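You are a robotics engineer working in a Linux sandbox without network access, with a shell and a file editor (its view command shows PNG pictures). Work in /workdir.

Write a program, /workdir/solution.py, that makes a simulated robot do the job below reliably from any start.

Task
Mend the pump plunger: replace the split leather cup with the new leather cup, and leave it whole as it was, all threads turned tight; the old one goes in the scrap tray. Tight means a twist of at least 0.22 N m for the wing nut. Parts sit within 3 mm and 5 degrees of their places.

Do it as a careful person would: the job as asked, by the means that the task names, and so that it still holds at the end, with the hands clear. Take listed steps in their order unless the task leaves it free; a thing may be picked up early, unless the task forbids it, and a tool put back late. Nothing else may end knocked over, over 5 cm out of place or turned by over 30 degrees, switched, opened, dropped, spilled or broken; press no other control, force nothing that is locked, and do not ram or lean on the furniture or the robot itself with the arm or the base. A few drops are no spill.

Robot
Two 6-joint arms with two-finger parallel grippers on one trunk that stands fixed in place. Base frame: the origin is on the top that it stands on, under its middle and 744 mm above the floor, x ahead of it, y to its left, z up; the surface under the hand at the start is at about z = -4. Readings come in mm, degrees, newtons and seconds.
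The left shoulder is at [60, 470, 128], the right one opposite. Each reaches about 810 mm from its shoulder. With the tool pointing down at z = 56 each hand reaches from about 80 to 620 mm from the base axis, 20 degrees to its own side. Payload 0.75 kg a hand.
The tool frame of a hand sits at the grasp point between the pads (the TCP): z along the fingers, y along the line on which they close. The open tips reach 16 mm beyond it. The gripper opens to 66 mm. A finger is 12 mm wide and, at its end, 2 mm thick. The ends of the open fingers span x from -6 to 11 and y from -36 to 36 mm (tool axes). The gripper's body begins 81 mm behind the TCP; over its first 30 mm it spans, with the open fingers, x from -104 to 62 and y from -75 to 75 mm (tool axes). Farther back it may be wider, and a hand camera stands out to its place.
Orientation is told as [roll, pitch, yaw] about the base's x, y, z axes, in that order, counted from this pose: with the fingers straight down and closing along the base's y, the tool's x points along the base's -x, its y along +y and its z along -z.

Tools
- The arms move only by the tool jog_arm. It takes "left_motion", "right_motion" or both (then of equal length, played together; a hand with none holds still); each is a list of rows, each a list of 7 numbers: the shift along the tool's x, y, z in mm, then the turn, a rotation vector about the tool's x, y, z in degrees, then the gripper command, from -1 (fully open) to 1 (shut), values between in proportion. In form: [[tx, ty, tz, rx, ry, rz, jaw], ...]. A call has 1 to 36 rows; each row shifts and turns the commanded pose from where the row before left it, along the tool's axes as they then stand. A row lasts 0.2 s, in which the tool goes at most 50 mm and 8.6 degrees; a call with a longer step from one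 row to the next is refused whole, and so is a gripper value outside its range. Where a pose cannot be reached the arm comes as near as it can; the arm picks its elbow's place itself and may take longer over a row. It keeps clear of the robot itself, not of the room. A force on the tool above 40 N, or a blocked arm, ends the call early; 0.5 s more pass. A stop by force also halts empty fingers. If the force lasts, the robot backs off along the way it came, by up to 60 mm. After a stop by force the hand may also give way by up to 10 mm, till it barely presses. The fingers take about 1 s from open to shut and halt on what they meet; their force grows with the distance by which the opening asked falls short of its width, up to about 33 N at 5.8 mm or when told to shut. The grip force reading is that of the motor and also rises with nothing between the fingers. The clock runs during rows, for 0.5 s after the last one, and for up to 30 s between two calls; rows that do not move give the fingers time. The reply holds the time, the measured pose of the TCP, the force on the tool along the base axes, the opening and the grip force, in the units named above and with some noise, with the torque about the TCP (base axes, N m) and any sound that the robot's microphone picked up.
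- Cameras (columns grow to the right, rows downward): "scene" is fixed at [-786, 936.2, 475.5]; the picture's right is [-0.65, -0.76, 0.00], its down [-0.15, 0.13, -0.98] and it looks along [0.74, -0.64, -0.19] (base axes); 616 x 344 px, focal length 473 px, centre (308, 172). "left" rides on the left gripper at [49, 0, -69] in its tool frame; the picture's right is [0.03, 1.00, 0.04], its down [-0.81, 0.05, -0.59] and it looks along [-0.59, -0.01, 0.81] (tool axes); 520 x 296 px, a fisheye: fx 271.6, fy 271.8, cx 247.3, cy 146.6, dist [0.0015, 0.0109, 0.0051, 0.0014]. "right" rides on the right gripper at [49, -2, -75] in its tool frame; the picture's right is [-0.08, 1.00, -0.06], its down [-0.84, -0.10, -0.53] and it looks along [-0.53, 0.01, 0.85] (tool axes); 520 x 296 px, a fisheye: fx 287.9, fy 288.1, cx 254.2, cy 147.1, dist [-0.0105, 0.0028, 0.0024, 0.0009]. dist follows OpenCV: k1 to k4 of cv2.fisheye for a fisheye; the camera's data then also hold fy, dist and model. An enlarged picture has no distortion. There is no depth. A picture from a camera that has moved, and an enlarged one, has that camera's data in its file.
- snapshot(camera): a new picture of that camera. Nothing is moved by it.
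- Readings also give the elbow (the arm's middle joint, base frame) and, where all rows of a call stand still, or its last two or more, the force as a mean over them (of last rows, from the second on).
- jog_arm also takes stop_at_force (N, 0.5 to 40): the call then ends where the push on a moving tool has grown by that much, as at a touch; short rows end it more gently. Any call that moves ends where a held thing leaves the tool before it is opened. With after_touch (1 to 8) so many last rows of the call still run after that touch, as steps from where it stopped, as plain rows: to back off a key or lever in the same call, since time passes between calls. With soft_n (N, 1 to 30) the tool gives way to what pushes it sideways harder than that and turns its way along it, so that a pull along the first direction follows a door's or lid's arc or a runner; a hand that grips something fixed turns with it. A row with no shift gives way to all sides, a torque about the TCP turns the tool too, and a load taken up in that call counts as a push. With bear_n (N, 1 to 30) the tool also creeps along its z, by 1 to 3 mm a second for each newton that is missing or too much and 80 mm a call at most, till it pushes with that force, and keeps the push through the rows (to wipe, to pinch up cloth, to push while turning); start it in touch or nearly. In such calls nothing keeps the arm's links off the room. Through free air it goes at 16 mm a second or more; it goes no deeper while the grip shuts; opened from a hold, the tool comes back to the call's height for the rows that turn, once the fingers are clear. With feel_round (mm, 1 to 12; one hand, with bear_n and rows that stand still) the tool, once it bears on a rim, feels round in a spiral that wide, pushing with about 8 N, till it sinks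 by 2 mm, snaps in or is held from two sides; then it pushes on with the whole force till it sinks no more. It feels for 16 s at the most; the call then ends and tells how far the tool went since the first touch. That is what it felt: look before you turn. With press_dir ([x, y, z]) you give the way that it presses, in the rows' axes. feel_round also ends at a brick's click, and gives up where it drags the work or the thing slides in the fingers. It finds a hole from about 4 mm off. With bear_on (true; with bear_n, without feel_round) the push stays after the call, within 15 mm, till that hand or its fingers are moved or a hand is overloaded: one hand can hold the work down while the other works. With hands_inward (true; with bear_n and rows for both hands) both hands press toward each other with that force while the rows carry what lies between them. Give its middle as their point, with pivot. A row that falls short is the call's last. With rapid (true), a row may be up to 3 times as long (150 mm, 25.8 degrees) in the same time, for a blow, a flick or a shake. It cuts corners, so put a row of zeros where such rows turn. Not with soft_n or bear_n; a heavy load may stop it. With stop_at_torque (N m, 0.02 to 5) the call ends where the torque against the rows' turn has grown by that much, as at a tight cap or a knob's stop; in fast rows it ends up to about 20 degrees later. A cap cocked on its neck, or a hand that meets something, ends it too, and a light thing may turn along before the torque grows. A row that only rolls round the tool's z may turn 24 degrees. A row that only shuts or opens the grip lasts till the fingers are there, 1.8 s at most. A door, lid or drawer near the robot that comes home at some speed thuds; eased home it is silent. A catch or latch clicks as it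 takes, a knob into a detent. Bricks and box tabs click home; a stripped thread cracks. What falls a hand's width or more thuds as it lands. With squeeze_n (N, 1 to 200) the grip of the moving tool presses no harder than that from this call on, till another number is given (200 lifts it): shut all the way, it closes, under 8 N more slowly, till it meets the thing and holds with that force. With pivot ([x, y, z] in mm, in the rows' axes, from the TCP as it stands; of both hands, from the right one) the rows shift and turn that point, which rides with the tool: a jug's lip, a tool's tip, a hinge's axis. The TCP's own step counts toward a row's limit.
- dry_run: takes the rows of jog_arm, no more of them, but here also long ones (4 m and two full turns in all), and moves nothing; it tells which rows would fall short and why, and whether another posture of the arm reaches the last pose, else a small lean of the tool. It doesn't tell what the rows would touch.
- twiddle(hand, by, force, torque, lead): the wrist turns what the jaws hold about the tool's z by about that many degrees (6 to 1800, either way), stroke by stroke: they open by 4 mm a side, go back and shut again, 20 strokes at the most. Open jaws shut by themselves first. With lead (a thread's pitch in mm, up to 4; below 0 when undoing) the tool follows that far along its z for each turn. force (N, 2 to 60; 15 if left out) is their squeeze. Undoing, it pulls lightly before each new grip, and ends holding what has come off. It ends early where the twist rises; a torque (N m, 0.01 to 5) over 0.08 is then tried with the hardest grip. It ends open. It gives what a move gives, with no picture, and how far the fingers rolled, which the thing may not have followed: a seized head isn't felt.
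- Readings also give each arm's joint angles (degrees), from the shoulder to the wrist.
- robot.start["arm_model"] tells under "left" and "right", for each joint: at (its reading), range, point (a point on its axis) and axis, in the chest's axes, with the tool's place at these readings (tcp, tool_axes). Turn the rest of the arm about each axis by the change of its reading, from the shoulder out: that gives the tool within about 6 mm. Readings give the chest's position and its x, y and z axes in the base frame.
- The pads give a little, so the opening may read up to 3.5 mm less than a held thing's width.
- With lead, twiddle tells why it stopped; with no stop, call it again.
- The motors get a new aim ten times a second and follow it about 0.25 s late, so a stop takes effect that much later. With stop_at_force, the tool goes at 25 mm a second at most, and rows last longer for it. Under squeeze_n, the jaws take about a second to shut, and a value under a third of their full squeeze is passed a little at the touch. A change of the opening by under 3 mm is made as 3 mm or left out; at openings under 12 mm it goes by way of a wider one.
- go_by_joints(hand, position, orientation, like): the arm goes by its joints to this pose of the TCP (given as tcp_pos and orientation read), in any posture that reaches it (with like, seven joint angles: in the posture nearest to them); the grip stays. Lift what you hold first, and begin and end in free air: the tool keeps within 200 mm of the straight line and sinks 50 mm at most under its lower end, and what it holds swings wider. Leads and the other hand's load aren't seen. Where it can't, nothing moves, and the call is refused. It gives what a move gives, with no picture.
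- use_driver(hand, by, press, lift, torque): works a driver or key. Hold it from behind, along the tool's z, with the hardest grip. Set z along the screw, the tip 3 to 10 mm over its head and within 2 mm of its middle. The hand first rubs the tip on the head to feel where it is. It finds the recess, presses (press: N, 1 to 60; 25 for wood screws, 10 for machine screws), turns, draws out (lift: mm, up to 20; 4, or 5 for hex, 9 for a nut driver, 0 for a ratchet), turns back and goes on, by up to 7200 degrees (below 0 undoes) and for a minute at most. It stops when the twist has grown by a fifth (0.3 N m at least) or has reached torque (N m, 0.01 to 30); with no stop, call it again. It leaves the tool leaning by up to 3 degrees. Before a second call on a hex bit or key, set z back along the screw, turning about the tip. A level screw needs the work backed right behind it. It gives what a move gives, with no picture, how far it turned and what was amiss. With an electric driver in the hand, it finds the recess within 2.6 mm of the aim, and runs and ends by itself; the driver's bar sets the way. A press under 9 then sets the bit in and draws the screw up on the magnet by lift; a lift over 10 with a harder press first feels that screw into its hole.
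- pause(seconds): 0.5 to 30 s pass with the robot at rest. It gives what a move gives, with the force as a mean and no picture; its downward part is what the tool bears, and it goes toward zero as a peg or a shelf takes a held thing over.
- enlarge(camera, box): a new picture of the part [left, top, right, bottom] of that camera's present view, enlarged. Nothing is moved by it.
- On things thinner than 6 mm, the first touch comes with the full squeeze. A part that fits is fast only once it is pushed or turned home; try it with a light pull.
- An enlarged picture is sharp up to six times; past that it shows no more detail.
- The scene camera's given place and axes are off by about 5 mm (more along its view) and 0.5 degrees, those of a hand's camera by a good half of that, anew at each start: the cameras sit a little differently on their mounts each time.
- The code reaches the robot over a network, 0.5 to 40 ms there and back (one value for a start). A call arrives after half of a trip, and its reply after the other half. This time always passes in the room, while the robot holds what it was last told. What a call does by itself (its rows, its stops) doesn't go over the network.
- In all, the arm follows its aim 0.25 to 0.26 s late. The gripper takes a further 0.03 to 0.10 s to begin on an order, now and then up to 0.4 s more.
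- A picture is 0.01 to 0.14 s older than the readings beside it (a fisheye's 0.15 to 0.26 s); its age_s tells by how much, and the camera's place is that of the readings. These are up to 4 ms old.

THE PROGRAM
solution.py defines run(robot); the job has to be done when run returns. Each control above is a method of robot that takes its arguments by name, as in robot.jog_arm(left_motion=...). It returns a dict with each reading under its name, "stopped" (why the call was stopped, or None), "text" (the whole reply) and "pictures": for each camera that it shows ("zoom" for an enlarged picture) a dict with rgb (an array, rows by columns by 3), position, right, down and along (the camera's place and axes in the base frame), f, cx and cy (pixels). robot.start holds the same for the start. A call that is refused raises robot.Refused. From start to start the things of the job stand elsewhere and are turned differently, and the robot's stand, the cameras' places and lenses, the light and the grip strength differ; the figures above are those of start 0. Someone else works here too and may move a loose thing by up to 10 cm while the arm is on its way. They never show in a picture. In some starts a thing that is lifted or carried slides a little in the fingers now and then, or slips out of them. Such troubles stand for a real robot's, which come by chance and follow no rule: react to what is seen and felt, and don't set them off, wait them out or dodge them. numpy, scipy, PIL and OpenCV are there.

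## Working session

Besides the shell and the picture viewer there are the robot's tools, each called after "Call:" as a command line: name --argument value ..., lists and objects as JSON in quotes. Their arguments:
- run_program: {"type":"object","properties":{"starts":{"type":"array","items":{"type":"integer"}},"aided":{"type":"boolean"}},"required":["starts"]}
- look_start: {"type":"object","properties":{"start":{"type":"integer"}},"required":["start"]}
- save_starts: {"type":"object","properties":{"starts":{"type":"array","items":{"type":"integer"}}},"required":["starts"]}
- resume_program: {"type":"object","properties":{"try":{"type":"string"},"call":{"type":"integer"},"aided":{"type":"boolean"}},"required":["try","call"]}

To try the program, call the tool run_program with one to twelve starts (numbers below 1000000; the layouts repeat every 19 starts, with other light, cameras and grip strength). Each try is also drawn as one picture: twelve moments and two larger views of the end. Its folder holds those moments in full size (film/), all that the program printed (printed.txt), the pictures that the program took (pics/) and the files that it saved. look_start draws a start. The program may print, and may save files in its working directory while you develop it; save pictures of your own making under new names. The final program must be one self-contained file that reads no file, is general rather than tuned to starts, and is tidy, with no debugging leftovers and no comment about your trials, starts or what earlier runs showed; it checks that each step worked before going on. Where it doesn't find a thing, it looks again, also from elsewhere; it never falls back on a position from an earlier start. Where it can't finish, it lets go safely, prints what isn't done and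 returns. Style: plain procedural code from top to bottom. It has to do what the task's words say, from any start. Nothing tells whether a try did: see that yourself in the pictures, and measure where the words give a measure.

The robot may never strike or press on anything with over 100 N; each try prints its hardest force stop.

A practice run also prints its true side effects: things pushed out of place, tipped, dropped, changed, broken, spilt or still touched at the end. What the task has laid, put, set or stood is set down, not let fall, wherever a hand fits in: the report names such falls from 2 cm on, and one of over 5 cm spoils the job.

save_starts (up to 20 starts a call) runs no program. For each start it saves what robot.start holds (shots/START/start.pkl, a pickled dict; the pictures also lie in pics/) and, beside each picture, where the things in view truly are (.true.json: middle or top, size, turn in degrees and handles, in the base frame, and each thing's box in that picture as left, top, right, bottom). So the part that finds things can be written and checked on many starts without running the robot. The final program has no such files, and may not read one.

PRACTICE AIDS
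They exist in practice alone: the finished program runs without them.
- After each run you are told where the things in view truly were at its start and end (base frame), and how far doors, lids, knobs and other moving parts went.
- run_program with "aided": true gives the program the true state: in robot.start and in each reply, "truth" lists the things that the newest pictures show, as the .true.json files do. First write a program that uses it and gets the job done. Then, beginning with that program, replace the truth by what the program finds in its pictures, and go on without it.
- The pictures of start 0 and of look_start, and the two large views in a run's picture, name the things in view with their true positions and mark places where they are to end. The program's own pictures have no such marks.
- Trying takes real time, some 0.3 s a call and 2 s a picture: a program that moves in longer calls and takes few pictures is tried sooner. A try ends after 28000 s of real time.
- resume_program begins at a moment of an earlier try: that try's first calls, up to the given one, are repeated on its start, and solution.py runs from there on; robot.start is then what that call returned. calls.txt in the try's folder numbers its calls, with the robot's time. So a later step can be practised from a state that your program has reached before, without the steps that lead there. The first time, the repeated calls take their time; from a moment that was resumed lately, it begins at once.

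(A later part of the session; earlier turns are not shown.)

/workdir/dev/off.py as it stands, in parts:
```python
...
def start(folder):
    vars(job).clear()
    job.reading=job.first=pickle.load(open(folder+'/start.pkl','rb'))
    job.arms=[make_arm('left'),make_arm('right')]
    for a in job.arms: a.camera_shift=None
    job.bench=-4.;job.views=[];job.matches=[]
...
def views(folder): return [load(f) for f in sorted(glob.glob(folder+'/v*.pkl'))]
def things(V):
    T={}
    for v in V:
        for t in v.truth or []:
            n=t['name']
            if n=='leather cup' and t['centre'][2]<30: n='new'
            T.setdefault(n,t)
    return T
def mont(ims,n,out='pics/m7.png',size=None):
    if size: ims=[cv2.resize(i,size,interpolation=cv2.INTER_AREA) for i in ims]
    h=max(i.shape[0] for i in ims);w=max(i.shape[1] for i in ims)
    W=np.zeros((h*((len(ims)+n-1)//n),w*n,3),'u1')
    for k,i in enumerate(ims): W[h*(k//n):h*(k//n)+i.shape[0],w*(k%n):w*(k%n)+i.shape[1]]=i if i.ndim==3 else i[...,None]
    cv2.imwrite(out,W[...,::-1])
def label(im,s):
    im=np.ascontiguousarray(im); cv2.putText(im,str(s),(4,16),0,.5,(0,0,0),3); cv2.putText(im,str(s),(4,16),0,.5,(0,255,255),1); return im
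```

Call:
run_program --starts '[23,26,27,31,32,33,34,35,36,37]' --aided true

```text
start 23: the program ran to its end; ended at 86 s after 62 calls; force stops 0; side effects: none; picture: runs/010_start23/film.png
truly, at the start (base frame, mm): leather cup middle [263.0, 216.0, 7.0], turned 112.0 degrees; leather cup middle [306.0, 42.0, 116.0], turned -95.0 degrees; brass follower middle [306.0, 42.0, 131.0], turned -95.0 degrees; steel collar middle [306.0, 42.0, 144.0], turned -95.0 degrees; wing nut middle [306.0, 42.0, 160.0], turned -95.0 degrees; split leather cup middle [306.0, 42.0, 94.0], turned -95.0 degrees; scrap top [253.0, -218.0, 3.0], turned -91.0 degrees; scrap tray middle [253.0, -218.0, 11.0], turned -91.0 degrees; plunger leaflet middle [574.0, 82.0, 129.0], turned -83.0 degrees
truly, at the end (base frame, mm): leather cup middle [263.0, 216.0, 7.0], turned 112.0 degrees; leather cup middle [306.0, 42.0, 116.0], turned -95.0 degrees; brass follower middle [306.0, 42.0, 131.0], turned -95.0 degrees; steel collar middle [306.0, 42.0, 144.0], turned -95.0 degrees; wing nut middle [306.0, 42.0, 160.0], turned -95.0 degrees; split leather cup middle [306.0, 42.0, 94.0], turned -95.0 degrees; scrap top [253.0, -218.0, 3.0], turned -91.0 degrees; scrap tray middle [253.0, -218.0, 11.0], turned -91.0 degrees

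start 26: the program ran to its end; ended at 88 s after 62 calls; force stops 0; side effects: none; picture: runs/010_start26/film.png
truly, at the start (base frame, mm): leather cup middle [295.0, 11.0, 92.0], turned -88.0 degrees; brass spacer middle [295.0, 11.0, 108.0], turned -88.0 degrees; leather cup middle [356.0, 128.0, 5.0], turned -139.0 degrees; brass follower middle [295.0, 11.0, 129.0], turned -88.0 degrees; steel collar middle [295.0, 11.0, 141.0], turned -88.0 degrees; wing nut middle [295.0, 11.0, 159.0], turned -53.0 degrees; split leather cup middle [295.0, 11.0, 113.0], turned -88.0 degrees; scrap top [250.0, -158.0, 2.0], turned -89.0 degrees; scrap tray middle [250.0, -158.0, 11.0], turned -89.0 degrees; plunger leaflet middle [575.0, 47.0, 123.0], turned -84.0 degrees
truly, at the end (base frame, mm): leather cup middle [295.0, 11.0, 92.0], turned -88.0 degrees; brass spacer middle [295.0, 11.0, 108.0], turned -88.0 degrees; leather cup middle [356.0, 128.0, 5.0], turned -139.0 degrees; brass follower middle [295.0, 11.0, 129.0], turned -88.0 degrees; steel collar middle [295.0, 11.0, 141.0], turned -88.0 degrees; wing nut middle [295.0, 11.0, 159.0], turned -53.0 degrees; split leather cup middle [295.0, 11.0, 113.0], turned -88.0 degrees; scrap top [250.0, -158.0, 2.0], turned -89.0 degrees; scrap tray middle [250.0, -158.0, 11.0], turned -89.0 degrees

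start 27: the program ran to its end; ended at 89 s after 63 calls; force stops 0; side effects: none; picture: runs/010_start27/film.png
truly, at the start (base frame, mm): leather cup middle [286.0, 231.0, 2.0], turned -9.0 degrees; leather cup middle [276.0, 25.0, 105.0], turned -88.0 degrees; brass follower middle [276.0, 25.0, 120.0], turned -88.0 degrees; steel collar middle [276.0, 25.0, 132.0], turned -88.0 degrees; wing nut middle [276.0, 25.0, 147.0], turned 128.0 degrees; split leather cup middle [276.0, 25.0, 84.0], turned -88.0 degrees; scrap top [253.0, -235.0, -1.0], turned -106.0 degrees; scrap tray middle [253.0, -235.0, 9.0], turned -106.0 degrees; plunger leaflet middle [556.0, 55.0, 127.0], turned -80.0 degrees
truly, at the end (base frame, mm): leather cup middle [286.0, 231.0, 2.0], turned -9.0 degrees; leather cup middle [276.0, 25.0, 105.0], turned -88.0 degrees; brass follower middle [276.0, 25.0, 120.0], turned -88.0 degrees; steel collar middle [276.0, 25.0, 132.0], turned -88.0 degrees; wing nut middle [276.0, 25.0, 147.0], turned 128.0 degrees; split leather cup middle [276.0, 25.0, 84.0], turned -88.0 degrees; scrap top [253.0, -235.0, -1.0], turned -106.0 degrees; scrap tray middle [253.0, -235.0, 9.0], turned -106.0 degrees

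start 31: the program ran to its end; ended at 87 s after 62 calls; force stops 0; side effects: none; picture: runs/010_start31/film.png
truly, at the start (base frame, mm): leather cup middle [261.0, 8.0, 97.0], turned -95.0 degrees; leather cup middle [304.0, 105.0, 5.0], turned 139.0 degrees; brass follower middle [261.0, 8.0, 137.0], turned -95.0 degrees; steel collar middle [261.0, 8.0, 150.0], turned -95.0 degrees; wing nut middle [261.0, 8.0, 169.0], turned 100.0 degrees; split leather cup middle [261.0, 8.0, 120.0], turned -95.0 degrees; scrap top [158.0, -144.0, 0.0], turned -112.0 degrees; scrap tray middle [158.0, -144.0, 8.0], turned -112.0 degrees; plunger leaflet middle [533.0, 78.0, 133.0], turned -91.0 degrees
truly, at the end (base frame, mm): leather cup middle [261.0, 8.0, 97.0], turned -95.0 degrees; leather cup middle [304.0, 105.0, 5.0], turned 139.0 degrees; brass follower middle [261.0, 8.0, 137.0], turned -95.0 degrees; steel collar middle [261.0, 8.0, 150.0], turned -95.0 degrees; wing nut middle [261.0, 8.0, 169.0], turned 100.0 degrees; split leather cup middle [261.0, 8.0, 120.0], turned -95.0 degrees; scrap top [158.0, -144.0, 0.0], turned -112.0 degrees; scrap tray middle [158.0, -144.0, 8.0], turned -112.0 degrees; plunger leaflet middle [533.0, 78.0, 133.0], turned -91.0 degrees

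start 32: the program ran to its end; ended at 90 s after 64 calls; force stops 0; side effects: none; picture: runs/010_start32/film.png
truly, at the start (base frame, mm): leather cup middle [120.0, 89.0, 85.0], turned -93.0 degrees; leather cup middle [18.0, 181.0, 4.0], turned -17.0 degrees; brass follower middle [120.0, 89.0, 121.0], turned -93.0 degrees; steel collar middle [120.0, 89.0, 132.0], turned -93.0 degrees; wing nut middle [120.0, 89.0, 147.0], turned -93.0 degrees; split leather cup middle [120.0, 89.0, 106.0], turned -93.0 degrees; scrap top [164.0, -215.0, 0.0], turned -104.0 degrees; shed mug middle [540.0, -540.0, 48.0], turned 11.0 degrees; scrap tray middle [164.0, -215.0, 8.0], turned -104.0 degrees; plunger leaflet middle [320.0, 88.0, 121.0], turned -82.0 degrees
truly, at the end (base frame, mm): leather cup middle [120.0, 89.0, 85.0], turned -93.0 degrees; leather cup middle [18.0, 181.0, 4.0], turned -17.0 degrees; brass follower middle [120.0, 89.0, 121.0], turned -93.0 degrees; steel collar middle [120.0, 89.0, 132.0], turned -93.0 degrees; wing nut middle [120.0, 89.0, 147.0], turned -93.0 degrees; split leather cup middle [120.0, 89.0, 106.0], turned -93.0 degrees; scrap top [164.0, -215.0, 0.0], turned -104.0 degrees; scrap tray middle [164.0, -215.0, 8.0], turned -104.0 degrees; plunger leaflet middle [320.0, 88.0, 121.0], turned -82.0 degrees

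start 33: the program ran to its end; ended at 87 s after 62 calls; force stops 0; side effects: none; picture: runs/010_start33/film.png
truly, at the start (base frame, mm): leather cup middle [261.0, 42.0, 85.0], turned -90.0 degrees; leather cup middle [311.0, 125.0, 3.0], turned -17.0 degrees; brass follower middle [261.0, 42.0, 120.0], turned -90.0 degrees; steel collar middle [261.0, 42.0, 132.0], turned -90.0 degrees; wing nut middle [261.0, 42.0, 148.0], turned -12.0 degrees; split leather cup middle [261.0, 42.0, 105.0], turned -90.0 degrees; scrap top [127.0, -130.0, -1.0], turned -118.0 degrees; plunger leaflet middle [502.0, -79.0, 127.0], turned -87.0 degrees; scrap tray middle [127.0, -130.0, 7.0], turned -118.0 degrees
truly, at the end (base frame, mm): leather cup middle [261.0, 42.0, 85.0], turned -90.0 degrees; leather cup middle [311.0, 125.0, 3.0], turned -17.0 degrees; brass follower middle [261.0, 42.0, 120.0], turned -90.0 degrees; steel collar middle [261.0, 42.0, 132.0], turned -90.0 degrees; wing nut middle [261.0, 42.0, 148.0], turned -12.0 degrees; split leather cup middle [261.0, 42.0, 105.0], turned -90.0 degrees; scrap top [127.0, -130.0, -1.0], turned -118.0 degrees; scrap tray middle [127.0, -130.0, 7.0], turned -118.0 degrees; plunger leaflet middle [502.0, -79.0, 127.0], turned -87.0 degrees

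start 34: the program ran to its end; ended at 88 s after 63 calls; force stops 0; side effects: none; picture: runs/010_start34/film.png
truly, at the start (base frame, mm): leather cup middle [108.0, -71.0, 93.0], turned 89.0 degrees; leather cup middle [9.0, -146.0, 4.0], turned 107.0 degrees; brass follower middle [108.0, -71.0, 131.0], turned 89.0 degrees; steel collar middle [108.0, -71.0, 144.0], turned 89.0 degrees; wing nut middle [108.0, -71.0, 160.0], turned 89.0 degrees; split leather cup middle [108.0, -71.0, 115.0], turned 89.0 degrees; scrap top [193.0, 135.0, 1.0], turned 100.0 degrees
truly, at the end (base frame, mm): leather cup middle [108.0, -71.0, 93.0], turned 89.0 degrees; leather cup middle [9.0, -146.0, 4.0], turned 107.0 degrees; brass follower middle [108.0, -71.0, 131.0], turned 89.0 degrees; steel collar middle [108.0, -71.0, 144.0], turned 89.0 degrees; wing nut middle [108.0, -71.0, 160.0], turned 89.0 degrees; split leather cup middle [108.0, -71.0, 115.0], turned 89.0 degrees; scrap top [193.0, 135.0, 1.0], turned 100.0 degrees; scrap tray middle [193.0, 135.0, 9.0], turned 100.0 degrees

start 35: the program ran to its end; ended at 88 s after 63 calls; force stops 0; side effects: none; picture: runs/010_start35/film.png
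truly, at the start (base frame, mm): leather cup middle [142.0, 113.0, 3.0], turned -90.0 degrees; leather cup middle [244.0, 147.0, 107.0], turned -91.0 degrees; brass follower middle [244.0, 147.0, 122.0], turned -91.0 degrees; steel collar middle [244.0, 147.0, 134.0], turned -91.0 degrees; wing nut middle [244.0, 147.0, 151.0], turned -14.0 degrees; split leather cup middle [244.0, 147.0, 86.0], turned -91.0 degrees; scrap top [211.0, -141.0, -1.0], turned -80.0 degrees; plunger leaflet middle [505.0, 12.0, 132.0], turned -103.0 degrees
truly, at the end (base frame, mm): leather cup middle [142.0, 113.0, 3.0], turned -90.0 degrees; leather cup middle [244.0, 147.0, 107.0], turned -91.0 degrees; brass follower middle [244.0, 147.0, 122.0], turned -91.0 degrees; steel collar middle [244.0, 147.0, 134.0], turned -91.0 degrees; wing nut middle [244.0, 147.0, 151.0], turned -14.0 degrees; split leather cup middle [244.0, 147.0, 86.0], turned -91.0 degrees; scrap top [211.0, -141.0, -1.0], turned -80.0 degrees; scrap tray middle [211.0, -141.0, 7.0], turned -80.0 degrees

start 36: the program ran to its end; ended at 87 s after 63 calls; force stops 0; side effects: none; picture: runs/010_start36/film.png
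truly, at the start (base frame, mm): leather cup middle [246.0, 51.0, 93.0], turned -86.0 degrees; leather cup middle [170.0, 154.0, 5.0], turned 145.0 degrees; brass follower middle [246.0, 51.0, 132.0], turned -86.0 degrees; steel collar middle [246.0, 51.0, 144.0], turned -86.0 degrees; wing nut middle [246.0, 51.0, 161.0], turned -158.0 degrees; split leather cup middle [246.0, 51.0, 116.0], turned -86.0 degrees; scrap top [302.0, -110.0, 1.0], turned -111.0 degrees; scrap tray middle [302.0, -110.0, 9.0], turned -111.0 degrees; plunger leaflet middle [491.0, -23.0, 127.0], turned -87.0 degrees
truly, at the end (base frame, mm): leather cup middle [246.0, 51.0, 93.0], turned -86.0 degrees; leather cup middle [170.0, 154.0, 5.0], turned 145.0 degrees; brass follower middle [246.0, 51.0, 132.0], turned -86.0 degrees; steel collar middle [246.0, 51.0, 144.0], turned -86.0 degrees; wing nut middle [246.0, 51.0, 161.0], turned -158.0 degrees; split leather cup middle [246.0, 51.0, 116.0], turned -86.0 degrees; scrap top [302.0, -110.0, 1.0], turned -111.0 degrees; scrap tray middle [302.0, -110.0, 9.0], turned -111.0 degrees

start 37: the program ran to its end; ended at 88 s after 63 calls; force stops 0; side effects: none; picture: runs/010_start37/film.png
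truly, at the start (base frame, mm): leather cup middle [317.0, 176.0, 8.0], turned 84.0 degrees; brass spacer middle [266.0, 39.0, 119.0], turned -88.0 degrees; leather cup middle [266.0, 39.0, 124.0], turned -88.0 degrees; brass follower middle [266.0, 39.0, 141.0], turned -88.0 degrees; steel collar middle [266.0, 39.0, 155.0], turned -88.0 degrees; wing nut middle [266.0, 39.0, 172.0], turned -88.0 degrees; split leather cup middle [266.0, 39.0, 101.0], turned -88.0 degrees; scrap top [141.0, -131.0, 3.0], turned -114.0 degrees; plunger leaflet middle [538.0, -25.0, 138.0], turned -94.0 degrees
truly, at the end (base frame, mm): leather cup middle [317.0, 176.0, 8.0], turned 84.0 degrees; leather cup middle [266.0, 39.0, 124.0], turned -88.0 degrees; brass follower middle [266.0, 39.0, 141.0], turned -88.0 degrees; steel collar middle [266.0, 39.0, 155.0], turned -88.0 degrees; wing nut middle [266.0, 39.0, 172.0], turned -88.0 degrees; split leather cup middle [266.0, 39.0, 101.0], turned -88.0 degrees; scrap top [141.0, -131.0, 3.0], turned -114.0 degrees; scrap tray middle [141.0, -131.0, 12.0], turned -114.0 degrees
```

```bash
cd /workdir && ls && ls src dev runs && cat mk.sh
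```

```text
__pycache__
dev
mk.sh
pics
runs
shots
solution.py
src
start0
dev:
a1.py
a2.py
ba.py
ba1.pkl
ba10.pkl
ba9.pkl
e1.py
fitm.py
hook.py
kin.py
lib0.py
mont.py
off.py
sfm.py
sfm1.pkl
sfm10.pkl
sfm9.pkl
sol.py
t1.py
t2.py

runs:
002_start7
003_start1
004_start1
004_start10
004_start9
005_start10
005_start9
006_start1
007_start1
008_start10
009_start0
009_start11
009_start2
009_start3
009_start5
009_start6
010_start23
010_start26
010_start27
010_start31
010_start32
010_start33
010_start34
010_start35
010_start36
010_start37

src:
1_base.py
2_calib.py
#!/bin/bash
# usage: ./mk.sh exp.py  (dev build)   or ./mk.sh (final build)
cd /workdir
if [ -n "$1" ]; then cat src/*.py dev/hook.py "$@" > solution.py; else cat src/*.py > solution.py; fi
cat src/*.py > dev/sol.py
python3 -m py_compile solution.py
```

```bash
cd /workdir && cat src/1_base.py src/2_calib.py
```

```text
"""Mend the pump plunger: swap the split leather cup for the new one.

Lengths are mm, angles degrees. Poses are 4 x 4 matrices in a level frame that lies on the base frame.
"""
from types import SimpleNamespace

import cv2
import numpy as np
from scipy import ndimage
from scipy.optimize import least_squares
from scipy.spatial.transform import Rotation

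JOINTS = [0, 1, 3, 4, 5, 6]  # the six real joints among the seven readings
OPENING = 66.0
TIP = 16.0  # the fingertips reach this far beyond the TCP
UP = np.array([0.0, 0.0, 1.0])

job = SimpleNamespace()


class Stuck(Exception):
    """A step that could not be done."""


# ---------------------------------------------------------------- geometry

def frame(at=(0, 0, 0), turn=(0, 0, 0)):
    pose = np.eye(4)
    pose[:3, :3] = cv2.Rodrigues(np.radians(np.array(turn, float)))[0]
    pose[:3, 3] = at
    return pose


def turn_of(pose):
    return Rotation.from_matrix(pose[:3, :3]).as_rotvec(degrees=True)


def carry(pose, points):
    return np.asarray(points) @ pose[:3, :3].T + pose[:3, 3]


def pointing_down(at, yaw):
    return frame(at, (0, 0, yaw)) @ frame(turn=(0, 180, 0))


def heading(vector):
    return np.degrees(np.arctan2(vector[1], vector[0]))


def wrap(angle, period=360):
    return (angle + period / 2) % period - period / 2


def length(vectors):
    return np.linalg.norm(vectors, axis=-1)


# ---------------------------------------------------------------- the arms

def make_arm(name):
    model = job.reading["arm_model"][name]
    chest = np.array(job.reading["chest position"])
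    tool = frame(chest + model["tcp"], turn_of(np.array(model["tool_axes"]).T))
    arm = SimpleNamespace(name=name, side=1 if name == "left" else -1, tool=tool, jaw=-1.0, held=None,
                          at=np.array(model["at"])[JOINTS], limits=np.array(model["range"])[JOINTS],
                          points=chest + np.array(model["point"])[JOINTS], axes=np.array(model["axis"])[JOINTS],
                          errors=np.zeros(20), slack=np.zeros(6), lens=job.reading["pictures"][name])
    arm.mount = np.linalg.inv(read_pose(arm)) @ camera_pose(arm.lens)
    return arm


def joints(arm):
    return np.array(job.reading[arm.name + "_joint angles"])[JOINTS]


def gap(arm):
    return job.reading[arm.name + "_finger_gap"]


def read_pose(arm):
    turn = Rotation.from_euler("xyz", job.reading[arm.name + "_orientation"], degrees=True)
    return frame(job.reading[arm.name + "_tcp_pos"], turn.as_rotvec(degrees=True)) @ frame(turn=(0, 180, 0))


def chain(arm, angles):
    """The tool's pose, and a point and the direction of each joint's axis, at these joint angles."""
    pose, points, axes = np.eye(4), [], []
    for point, axis, angle in zip(arm.points, arm.axes, angles - arm.at):
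        points.append(carry(pose, point))
        axes.append(pose[:3, :3] @ axis)
        link = frame(turn=axis * angle)
        link[:3, 3] = point - link[:3, :3] @ point
        pose = pose @ link
    return pose @ arm.tool, np.array(points), np.array(axes)


def jacobian(arm, angles):
    pose, points, axes = chain(arm, angles)
    return np.vstack([np.radians(np.cross(axes, pose[:3, 3] - points)).T, axes.T])


def difference(goal, pose):
    """The shift and the turn, in base axes, that lead from pose to goal."""
    return np.r_[goal[:3, 3] - pose[:3, 3], turn_of(goal[:3, :3] @ pose[:3, :3].T)]


def correction(arm, angles, errors):
    """What carries a pose that is read at these joint angles to where it truly is.

    errors: 0-5 joint offsets, 6-7 sag of shoulder and elbow, 8-12 shift and lean of the arm's foot,
    13-18 shift and turn of the camera on its mount, 19 its focal length in percent.
    """
    read, points, _ = chain(arm, angles)
    elbow, wrist = (points[[2, 4], :2] - points[0, :2]) @ (read[:2, 3] - points[0, :2]) / length(read[:2, 3] - points[0, :2])
    sag = np.zeros(6)
    sag[1:3] = (0.05 + errors[6:8]) * [0.0076 * elbow + 0.0125 * wrist, 0.0125 * (wrist - elbow)]
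    foot = frame(points[0] + errors[8:11], (*errors[11:13], 0)) @ frame(-points[0])
    return foot @ chain(arm, angles + errors[:6] + sag)[0] @ np.linalg.inv(read)


def true_pose(arm):
    return correction(arm, joints(arm), arm.errors) @ read_pose(arm)


def jog(arm, steps, **options):
    rows = [[*map(float, step), float(arm.jaw)] for step in steps]
    job.reading = job.robot.jog_arm(**{arm.name + "_motion": rows}, **options)
    return job.reading["stopped"]


def shift(arm, motion, speed=30.0, rest=0, **options):
    """Shift and turn the tool by motion (base axes), first taking up the play that friction gives the joints."""
    before, start = joints(arm), read_pose(arm)
    rates = jacobian(arm, before)
    wanted = np.linalg.solve(rates, motion)
    play = np.array([0.1, 0.6 + length(start[:2, 3] - arm.points[0, :2]) / 650, 0.5, 0.1, 0.2, 0.0])
    extra = 0.7 * (np.sign(wanted) * play - arm.slack) * np.clip(abs(wanted) / 0.4 - 0.25, 0, 1)
    roll = abs(motion[3:] @ start[:3, 2]) > 0.999 * length(motion[3:]) and length(motion[:3]) == 0
    count = int(np.clip(np.ceil(max(length(motion[:3]) / speed, length(motion[3:]) / (20 if roll else 7))), 1, 34 - rest))
    parts = [motion / count] * count
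    if length(extra) > 0.5:
        parts.insert(0, rates @ extra)
    else:
        parts[0] = parts[0] + rates @ extra
    steps, axes = [], start[:3, :3]
    for part in parts:
        steps.append(np.r_[part[:3] @ axes, part[3:] @ axes])
        axes = frame(turn=part[3:])[:3, :3] @ axes
    stopped = jog(arm, steps + [np.zeros(6)] * rest, **options)
    went = joints(arm) - before
    arm.slack = np.where(abs(went) > 0.45, np.sign(went) * play, np.clip(arm.slack + wanted + extra - went, -play, play))
    return stopped


def move(arm, goal, within=3.0, speed=30.0, tries=4):
    """Bring the tool to a true pose; tells whether it got there."""
    for _ in range(tries):
        miss = difference(goal, true_pose(arm))
        if length(miss[:3]) < within and length(miss[3:]) < 0.7 + within / 3:
            return True
        shift(arm, difference(np.linalg.inv(correction(arm, joints(arm), arm.errors)) @ goal, read_pose(arm)), speed, rest=2)
    return length(difference(goal, true_pose(arm))[:3]) < 2 * within


# ---------------------------------------------------------------- the cameras

def camera_pose(picture):
    return frame(picture["position"], turn_of(np.array([picture["right"], picture["down"], picture["along"]]).T))


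def place_view(view, errors):
    """The true pose of the camera that took this view."""
    nudge = frame(errors[13:16] @ view.arm.mount[:3, :3], errors[16:19])
    return correction(view.arm, view.angles, errors) @ view.read @ nudge


def look(arm, at, radius):
    """An enlarged picture of what lies within radius of a point."""
    x, y, z = carry(np.linalg.inv(true_pose(arm) @ arm.mount), at)
    lens, (rows, columns) = arm.lens, arm.lens["rgb"].shape[:2]
    bend = lens["f"] * np.arctan2(np.hypot(x, y), z) / max(np.hypot(x, y), 1e-6)
    half = min(lens["f"] * np.arctan(radius / length([x, y, z])), 0.4 * columns)
    u = np.clip(lens["cx"] + bend * x, half, columns - half)
    v = np.clip(lens["cy"] + bend * y, 10, rows - 10)
    tall = min(half, v, rows - v)
    picture = job.robot.enlarge(camera=arm.name, box=[int(u - half), int(v - tall), int(u + half), int(v + tall)])["pictures"]["zoom"]
    view = SimpleNamespace(arm=arm, angles=joints(arm), gap=gap(arm), read=camera_pose(picture), rgb=picture["rgb"],
                           f=picture["f"], middle=np.array([picture["cx"], picture["cy"]]) - 0.5)
    view.pose = place_view(view, arm.errors)
    return view


def project(view, points):
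    local = (points - view.pose[:3, 3]) @ view.pose[:3, :3]
    return view.middle + view.f * local[..., :2] / np.maximum(local[..., 2:], 1.0)


def sample(image, pixels):
    """The image's values at an n x m array of pixels; zero outside it."""
    return cv2.remap(image, pixels.astype(np.float32), None, cv2.INTER_LINEAR)


# ---------------------------------------------------------------- calibration on the bench's grain

def plane(low, high, step, height):
    x, y = np.meshgrid(np.arange(low[0], high[0], step), np.arange(low[1], high[1], step))
    return np.stack([x, y, np.full(x.shape, height)], -1)


def clear_of_fingers(view):
    """1 where the view shows the room, 0 where it shows the fingers."""
    mask = np.ones(view.rgb.shape[:2], np.uint8)
    tool = view.pose @ np.linalg.inv(view.arm.mount) @ frame(-view.arm.errors[13:16])
    for side in (-1, 1):
        corners = [(x, side * (view.gap / 2 + y), z) for z, xs, ys in ((TIP + 1, (-7, 7), (-1, 3)), (-25, (-12, 22), (-1, 22)))
                   for x in xs for y in ys] + [(-15, side * view.gap / 2, -70), (-15, side * (view.gap / 2 + 40), -70)]
        cv2.fillConvexPoly(mask, cv2.convexHull(project(view, carry(tool, corners)).astype(np.int32)), 0)
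    return mask


def find_marks(view):
    """Marks of the bench, as rays in the camera's axes, with their looks as seen from straight above."""
    eye = view.pose[:3, 3]
    step = (eye[2] - job.bench) / 400
    middle = eye + view.pose[:3, 2] * 300 * step
    grid = plane(middle - 330 * step, middle + 330 * step, step, job.bench)
    pixels = project(view, grid)
    grey = np.log(sample(view.rgb, pixels).mean(2, dtype=np.float32) + 10)
    grain = cv2.GaussianBlur(grey, (0, 0), 0.7) - cv2.GaussianBlur(grey, (0, 0), 5)
    grain = (128 + 127 * np.tanh(12 * grain)).astype(np.uint8)
    sift = cv2.SIFT_create(2500, contrastThreshold=0.01, edgeThreshold=12)
    found = sift.detect(grain, cv2.erode(sample(clear_of_fingers(view), pixels), np.ones((21, 21))))
    found, looks = sift.compute(grain, [cv2.KeyPoint(*at, size, 0, 1, octave) for at, size, octave in
                                        sorted({(k.pt, k.size, k.octave) for k in found if k.size < 12})])
    view.looks = looks
    view.spots = grid[0, 0] + step * np.array([(*k.pt, 0) for k in found]).reshape(-1, 3)
    view.rays = (view.spots - eye) @ view.pose[:3, :3]


def add_view(view):
    """Keep a view for the calibration, with the marks that it shares with the earlier ones."""
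    find_marks(view)
    if len(view.spots) < 20:
        return
    for index, other in enumerate(job.views):
        pairs = np.array([(a.queryIdx, a.trainIdx) for a, b in cv2.BFMatcher().knnMatch(view.looks, other.looks, 2)
                          if a.distance < 0.8 * b.distance], int).reshape(-1, 2)
        pairs = pairs[length(view.spots[pairs[:, 0]] - other.spots[pairs[:, 1]]) < 130]
        if len(pairs) < 12:
            continue
        agree = cv2.findHomography(view.spots[pairs[:, 0], :2], other.spots[pairs[:, 1], :2], cv2.RANSAC, 1.2)[1]
        pairs = pairs[agree.ravel() > 0]
        if len(pairs) >= 12:
            job.matches += [(len(job.views), index, *view.rays[a], *other.rays[b]) for a, b in pairs[::len(pairs) // 80 + 1]]
    job.views.append(view)


def calibrate():
    """Fit the errors of both arms and the bench's height, so that every mark lies in one place in all views."""
    matches = np.array(job.matches)
    if len(matches) < 200:
        raise Stuck("the hand cameras show too little of the bench to calibrate the arms")
    spread = np.r_[0.3, 0.7, 0.7, 3, 3, 3, 0.02, 0.02, 1, 1, 0.3, 0.3, 0.3, 3, 3, 3, 0.3, 0.3, 0.3, 0.1]
    spread = np.r_[spread, spread, 20]

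    def misses(values, scale):
        errors = dict(left=values[:20], right=values[20:40])
        poses = np.array([place_view(view, errors[view.arm.name]) for view in job.views])
        spots = []
        for index, rays in ((matches[:, 0], matches[:, 2:5]), (matches[:, 1], matches[:, 5:8])):
            pose = poses[index.astype(int)]
            rays = np.einsum("nij,nj->ni", pose[:, :3, :3], rays)
            spots.append(pose[:, :2, 3] + rays[:, :2] * ((values[40] - pose[:, 2, 3]) / rays[:, 2])[:, None])
        apart = spots[0] - spots[1]
        job.scatter = np.median(length(apart))
        tips = [(errors[arm.name][13:16] - arm.camera_shift) / 0.15 for arm in job.arms if arm.camera_shift is not None]
        return np.r_[(apart / np.sqrt(1 + (length(apart)[:, None] / scale) ** 2)).ravel(), values / spread, np.ravel(tips)]

    values = np.r_[job.arms[0].errors, job.arms[1].errors, job.bench]
    for scale in (100, 8, 1):
        values = least_squares(misses, values, args=(scale,), x_scale=spread, max_nfev=8, ftol=1e-4).x
    job.arms[0].errors, job.arms[1].errors, job.bench = values[:20], values[20:40], values[40]
    for view in job.views:
        view.pose = place_view(view, view.arm.errors)
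    if job.scatter > 1.5:
        raise Stuck("the arms could not be calibrated")
```

```bash
cd /workdir && cat dev/hook.py dev/off.py dev/mont.py dev/t1.py dev/t2.py; ls -t dev | head -5
```

```text
# ======== dev hooks
import pickle, time, traceback, copy
np.set_printoptions(precision=2, suppress=True, linewidth=220)
def dbg(*a):
    with open("dbg.txt", "a") as f: print("[%d %.0f]" % (Spy.n, job.reading.get("time", 0) if hasattr(job,"reading") else 0), *a, file=f)
class Spy:
    n = 0; truth = None; nview = 0
    def __init__(s, robot):
        s.r = robot; s.start = robot.start; s.Refused = robot.Refused; Spy.truth = robot.start.get("truth")
    def __getattr__(s, name):
        def f(**kw):
            r = getattr(s.r, name)(**kw); Spy.n += 1
            if r.get("truth"): Spy.truth = r["truth"]
            if name not in ("enlarge", "snapshot", "dry_run"):
                h = "left" if "left_motion" in kw or kw.get("hand") == "left" else "right"
                odd = [l for l in r["text"].split("\n") if not l.startswith(("left_", "right_", "chest", "time", "left joints allow", "right joints allow"))]
                with open("moves.txt", "a") as o:
                    m = np.array(kw.get(h + "_motion", np.zeros((1, 7))))
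                    print(Spy.n, r["time"], h[0], len(m), m.sum(0)[:6].round(1), round(m[-1, 6],2), "->", r[h + "_tcp_pos"], r[h + "_orientation"], "F", r[h + "_wrist_force"], "Tz", r[h + "_torque"][2], "gap", r[h + "_finger_gap"], r[h + "_grip_force"], *odd, file=o)
                if odd: dbg("ODD", odd)
            return r
        return f
_look = look
def look(arm, at, radius):
    v = _look(arm, at, radius)
    v.n = Spy.n
    d = {k: x for k, x in vars(v).items() if k not in ("arm",)}
    d.update(hand=arm.name, errors=arm.errors.copy(), truth=Spy.truth, tool=true_pose(arm), at=np.array(at), bench=getattr(job,"bench",None), scale=getattr(job,"scale",None))
    d["rgb"] = cv2.imencode(".png", v.rgb)[1]
    pickle.dump(d, open("v%04d.pkl" % Spy.n, "wb"))
    return v
def truth(name):
    return [t for t in Spy.truth or [] if t["name"] == name]
def szoom(p, w=40):
    sc = job.first["pictures"]["scene"]
    d = np.array(p) - sc["position"]; z = d @ sc["along"]
    u, v = sc["cx"] + sc["f"] * (d @ sc["right"]) / z, sc["cy"] + sc["f"] * (d @ sc["down"]) / z
    return job.robot.enlarge(camera="scene", box=[u - w, v - w * .55, u + w, v + w * .55])
def begin(robot):
    job.robot = Spy(robot); job.reading = job.first = robot.start
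    pickle.dump(dict(robot.start), open("start.pkl", "wb"))
    job.arms = [make_arm("left"), make_arm("right")]
# offline helpers: load saved views
import pickle,glob,sys,os,time
import numpy as np, cv2
from types import SimpleNamespace
np.set_printoptions(precision=2,suppress=True,linewidth=220)
import sol
from sol import *
def start(folder):
    vars(job).clear()
    job.reading=job.first=pickle.load(open(folder+'/start.pkl','rb'))
    job.arms=[make_arm('left'),make_arm('right')]
    for a in job.arms: a.camera_shift=None
    job.bench=-4.;job.views=[];job.matches=[]
def load(f):
    d=pickle.load(open(f,'rb')); d['rgb']=cv2.imdecode(d['rgb'],1)
    v=SimpleNamespace(**d); v.arm=job.arms[d['hand']=='right']; v.file=f
    return v
def views(folder): return [load(f) for f in sorted(glob.glob(folder+'/v*.pkl'))]
def things(V):
    T={}
    for v in V:
        for t in v.truth or []:
            n=t['name']
            if n=='leather cup' and t['centre'][2]<30: n='new'
            T.setdefault(n,t)
    return T
def mont(ims,n,out='pics/m7.png',size=None):
    if size: ims=[cv2.resize(i,size,interpolation=cv2.INTER_AREA) for i in ims]
    h=max(i.shape[0] for i in ims);w=max(i.shape[1] for i in ims)
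    W=np.zeros((h*((len(ims)+n-1)//n),w*n,3),'u1')
    for k,i in enumerate(ims): W[h*(k//n):h*(k//n)+i.shape[0],w*(k%n):w*(k%n)+i.shape[1]]=i if i.ndim==3 else i[...,None]
    cv2.imwrite(out,W[...,::-1])
def label(im,s):
    im=np.ascontiguousarray(im); cv2.putText(im,str(s),(4,16),0,.5,(0,0,0),3); cv2.putText(im,str(s),(4,16),0,.5,(0,255,255),1); return im
import sys,glob
from PIL import Image, ImageDraw
out=sys.argv[1]; n=int(sys.argv[2]); fs=[]
for a in sys.argv[3:]: fs+=sorted(glob.glob(a))
ims=[Image.open(f).convert('RGB') for f in fs]
k=min(1,1800/n/max(i.size[0] for i in ims))
ims=[i.resize((int(i.size[0]*k),int(i.size[1]*k)),Image.LANCZOS) for i in ims]
w=max(i.size[0] for i in ims); h=max(i.size[1] for i in ims)
W=Image.new('RGB',(w*n,h*((len(ims)+n-1)//n)))
for i,(f,im) in enumerate(zip(fs,ims)):
    ImageDraw.Draw(im).text((3,3),f.replace('runs/','').replace('/pics','')[-30:],fill=(0,255,255))
    W.paste(im,(w*(i%n),h*(i//n)))
W.save(out)
from off import *
ims=[]
for f in sorted(glob.glob('runs/009_*')):
    start(f); V=views(f); T=things(V); t=time.time()
    for v in V: add_view(v)
    t1=time.time(); calibrate()
    print(f,len(job.matches),'%.1f %.1f'%(t1-t,time.time()-t1),'scatter %.2f'%job.scatter,'bench %.1f'%job.bench,T['new']['foot_top_z'][0])
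    for a in job.arms:
        print('   ',a.errors)
        vs=[v for v in V if v.arm is a]; v=vs[0]
        im=np.median([x.rgb for x in vs],0).astype('u1')
        im=cv2.resize(im,None,fx=2,fy=2,interpolation=cv2.INTER_CUBIC)
        tool=v.pose@np.linalg.inv(frame(a.errors[13:16] @ a.mount[:3, :3], a.errors[16:19]))@np.linalg.inv(a.mount)
        for p in project(v,carry(tool,[(x,y,16) for x in(-6,6) for y in(-33,33)])): cv2.circle(im,tuple(np.round(p*2+.5).astype(int)),2,(255,0,0),-1)
        m=cv2.resize(clear_of_fingers(v),None,fx=2,fy=2); im[cv2.Canny(m*255,10,20)>0]=(0,255,0)
        ims.append(im[600:,100:940])
mont(ims[:6],2)
from sfm import *
import off
cal={1:([2.58,.4],[.12,-.28,0]),10:([.9,.35],[.1,-.13,-.03]),9:([.85,-1.26],[-.04,.32,.04])}
ims=[]
for s in (1,10,9):
    L=pickle.load(open(f'runs/004_start{s}/log.pkl','rb'))
    C=[load(f) for f in sorted(glob.glob(f'runs/004_start{s}/pics/*zoom.png'))[-5:]]
    out=[];G=[]
    for c,l in zip(C,L[-10::2]):
        p,R=rpose(l[2],'left'); g=l[2]['left_finger_gap']
        cp=R.T@(c['p']-p)+[*cal[s][0],0]; cR=Rot.from_rotvec(cal[s][1],degrees=True).as_matrix()@R.T@c['R']
        Y,X=np.meshgrid(np.arange(-.6,.6,.001),np.arange(-.4,-.9,-.001))
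        uv=proj(dict(c,p=0,R=cR),np.stack([X,Y,X*0+1],-1)).astype('f4')
        im=cv2.remap(c['rgb'],uv,None,cv2.INTER_CUBIC)
        if s==10 and len(G) in(0,2): ims.append(im)
        if g<10: continue
        gr=im.mean(2); row=[]
        for sd in(-1,1):
            h=gr[:,600:] if sd>0 else gr[:,600:0:-1]
            m=h<55; j0=int(g/2/90*1000)
            m[:,:j0-40]=0;m[:,j0+40:]=0
            m=cv2.morphologyEx(m.astype('u1'),cv2.MORPH_OPEN,np.ones((9,9)))
            n,lab,st,_=cv2.connectedComponentsWithStats(m); m=lab==1+np.argmax(st[1:,4]); i0=np.flatnonzero(m.any(1))[0]
            def edge(v,k):
                d=-np.diff(v[k-10:k+11]); d=np.clip(d-d.max()*.3,0,None); return k-10+.5+(d*np.arange(20)).sum()/d.sum()
            l1=np.polyfit(range(i0+20,i0+90),[edge(h[i],np.argmax(m[i])) for i in range(i0+20,i0+90)],1)
            l2=np.polyfit(range(i0+125,i0+160),[edge(h[i],np.argmax(m[i])) for i in range(i0+125,i0+160)],1)
            jj=int(np.polyval(l1,i0)); top=np.mean([edge(h[:,j],i0) for j in range(jj+8,jj+18)])
            ib=(l2[1]-l1[1])/(l1[0]-l2[0])
            row+=[np.polyval(l1,top)/1000,np.polyval(l1,ib)/1000,-.4-top/1000,-.4-ib/1000,l2[0]]
        out.append(row);G.append(g)
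    out=np.array(out);G=np.array(G); np.set_printoptions(precision=4)
    print(s,cp,G);print(out)
    for k in (0,1):
        a=np.polyfit(out[:,k]+out[:,k+5],G,1); print(' corner',k,'dz %.2f extra gap %.2f'%(a[0],-a[1]),'z %.2f'%(a[0]+cp[2]),'x',(out[:,[2+k,7+k]].mean(0)*a[0]+cp[0]),'ymid %.2f'%((out[:,k+5]-out[:,k]).mean()/2*a[0]+cp[1]))
off.mont(ims,1)
sol.py
e1.py
t2.py
t1.py
off.py
```

```bash
cd /workdir && cat dev/e1.py; ls runs/010_start23; python3 - <<'E'
import sys; sys.path.insert(0,'dev')
from off import *
f='runs/010_start23'; start(f); V=views(f)
for t in things(V).values(): print(t)
mont([label(v.rgb,i) for i,v in enumerate(V[:15])],5,size=(360,360))
E
```

```text
def run(robot):
    begin(robot)
    for arm in job.arms:
        move(arm, pointing_down((260, 330*arm.side, 320), -40*arm.side), 10, 45)
    for arm in job.arms:
        for x,y,z,yaw,lean in ((260,330,320,-40,0),(330,220,310,-130,0),(230,110,305,-160,-8),(150,130,310,-70,15),(220,120,305,-10,0),(150,220,310,70,10),
              (170,290,140,50,0),(170,290,100,-40,15),(170,290,80,-110,0),(170,290,100,-170,0),(170,290,70,-60,-12)):
            ok=move(arm, pointing_down((x,y*arm.side,z),yaw*arm.side)@frame(turn=(0,-lean,0)), 10, 45)
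            look(arm, carry(true_pose(arm),(-50,0,300)), 250)
        for j in (-1,-.4,.2,.8):
            arm.jaw=j; jog(arm,[np.zeros(6)]*4)
            look(arm, carry(true_pose(arm),(0,0,12)), 45)
        arm.jaw=-1
        move(arm, pointing_down((240, 330*arm.side, 320), -40*arm.side), 10, 45)
calls.txt
film
film.png
moves.txt
pics
printed.txt
solution.py
start.pkl
v0003.pkl
v0005.pkl
v0007.pkl
v0009.pkl
v0011.pkl
v0013.pkl
v0015.pkl
v0017.pkl
v0019.pkl
v0021.pkl
v0023.pkl
v0025.pkl
v0027.pkl
v0029.pkl
v0031.pkl
v0033.pkl
v0035.pkl
v0037.pkl
v0039.pkl
v0041.pkl
v0043.pkl
v0045.pkl
v0047.pkl
v0049.pkl
v0051.pkl
v0053.pkl
v0055.pkl
v0057.pkl
v0059.pkl
v0061.pkl
{'name': 'leather cup', 'centre': [263.0, 216.0, 7.0], 'size': [55.0, 55.0, 16.0], 'yaw': 112.0, 'tilt': 0, 'foot_top_z': [-1.0, 15.0]}
{'name': 'leather cup', 'centre': [306.0, 42.0, 116.0], 'size': [55.0, 55.0, 16.0], 'yaw': -95.0, 'tilt': 0, 'foot_top_z': [108.0, 124.0]}
{'name': 'brass follower', 'centre': [306.0, 42.0, 131.0], 'size': [50.0, 50.0, 16.0], 'yaw': -95.0, 'tilt': 0, 'foot_top_z': [123.0, 139.0]}
{'name': 'steel collar', 'centre': [306.0, 42.0, 144.0], 'size': [27.0, 27.0, 9.0], 'yaw': -95.0, 'tilt': 0, 'foot_top_z': [139.0, 148.0]}
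{'name': 'wing nut', 'centre': [306.0, 42.0, 160.0], 'size': [43.0, 17.0, 23.0], 'yaw': -95.0, 'tilt': 0, 'foot_top_z': [148.0, 171.0]}
{'name': 'split leather cup', 'centre': [306.0, 42.0, 94.0], 'size': [55.0, 55.0, 16.0], 'yaw': -95.0, 'tilt': 0, 'foot_top_z': [86.0, 102.0]}
{'name': 'scrap', 'top': [253.0, -218.0, 3.0], 'size': [131.0, 107.0], 'yaw': -91.0}
{'name': 'scrap tray', 'centre': [253.0, -218.0, 11.0], 'size': [137.0, 113.0, 25.0], 'yaw': -91.0, 'tilt': 0, 'foot_top_z': [-1.0, 24.0]}
{'name': 'plunger leaflet', 'centre': [574.0, 82.0, 129.0], 'size': [412.0, 189.0, 260.0], 'yaw': -83.0, 'tilt': 0, 'foot_top_z': [-1.0, 259.0]}
```

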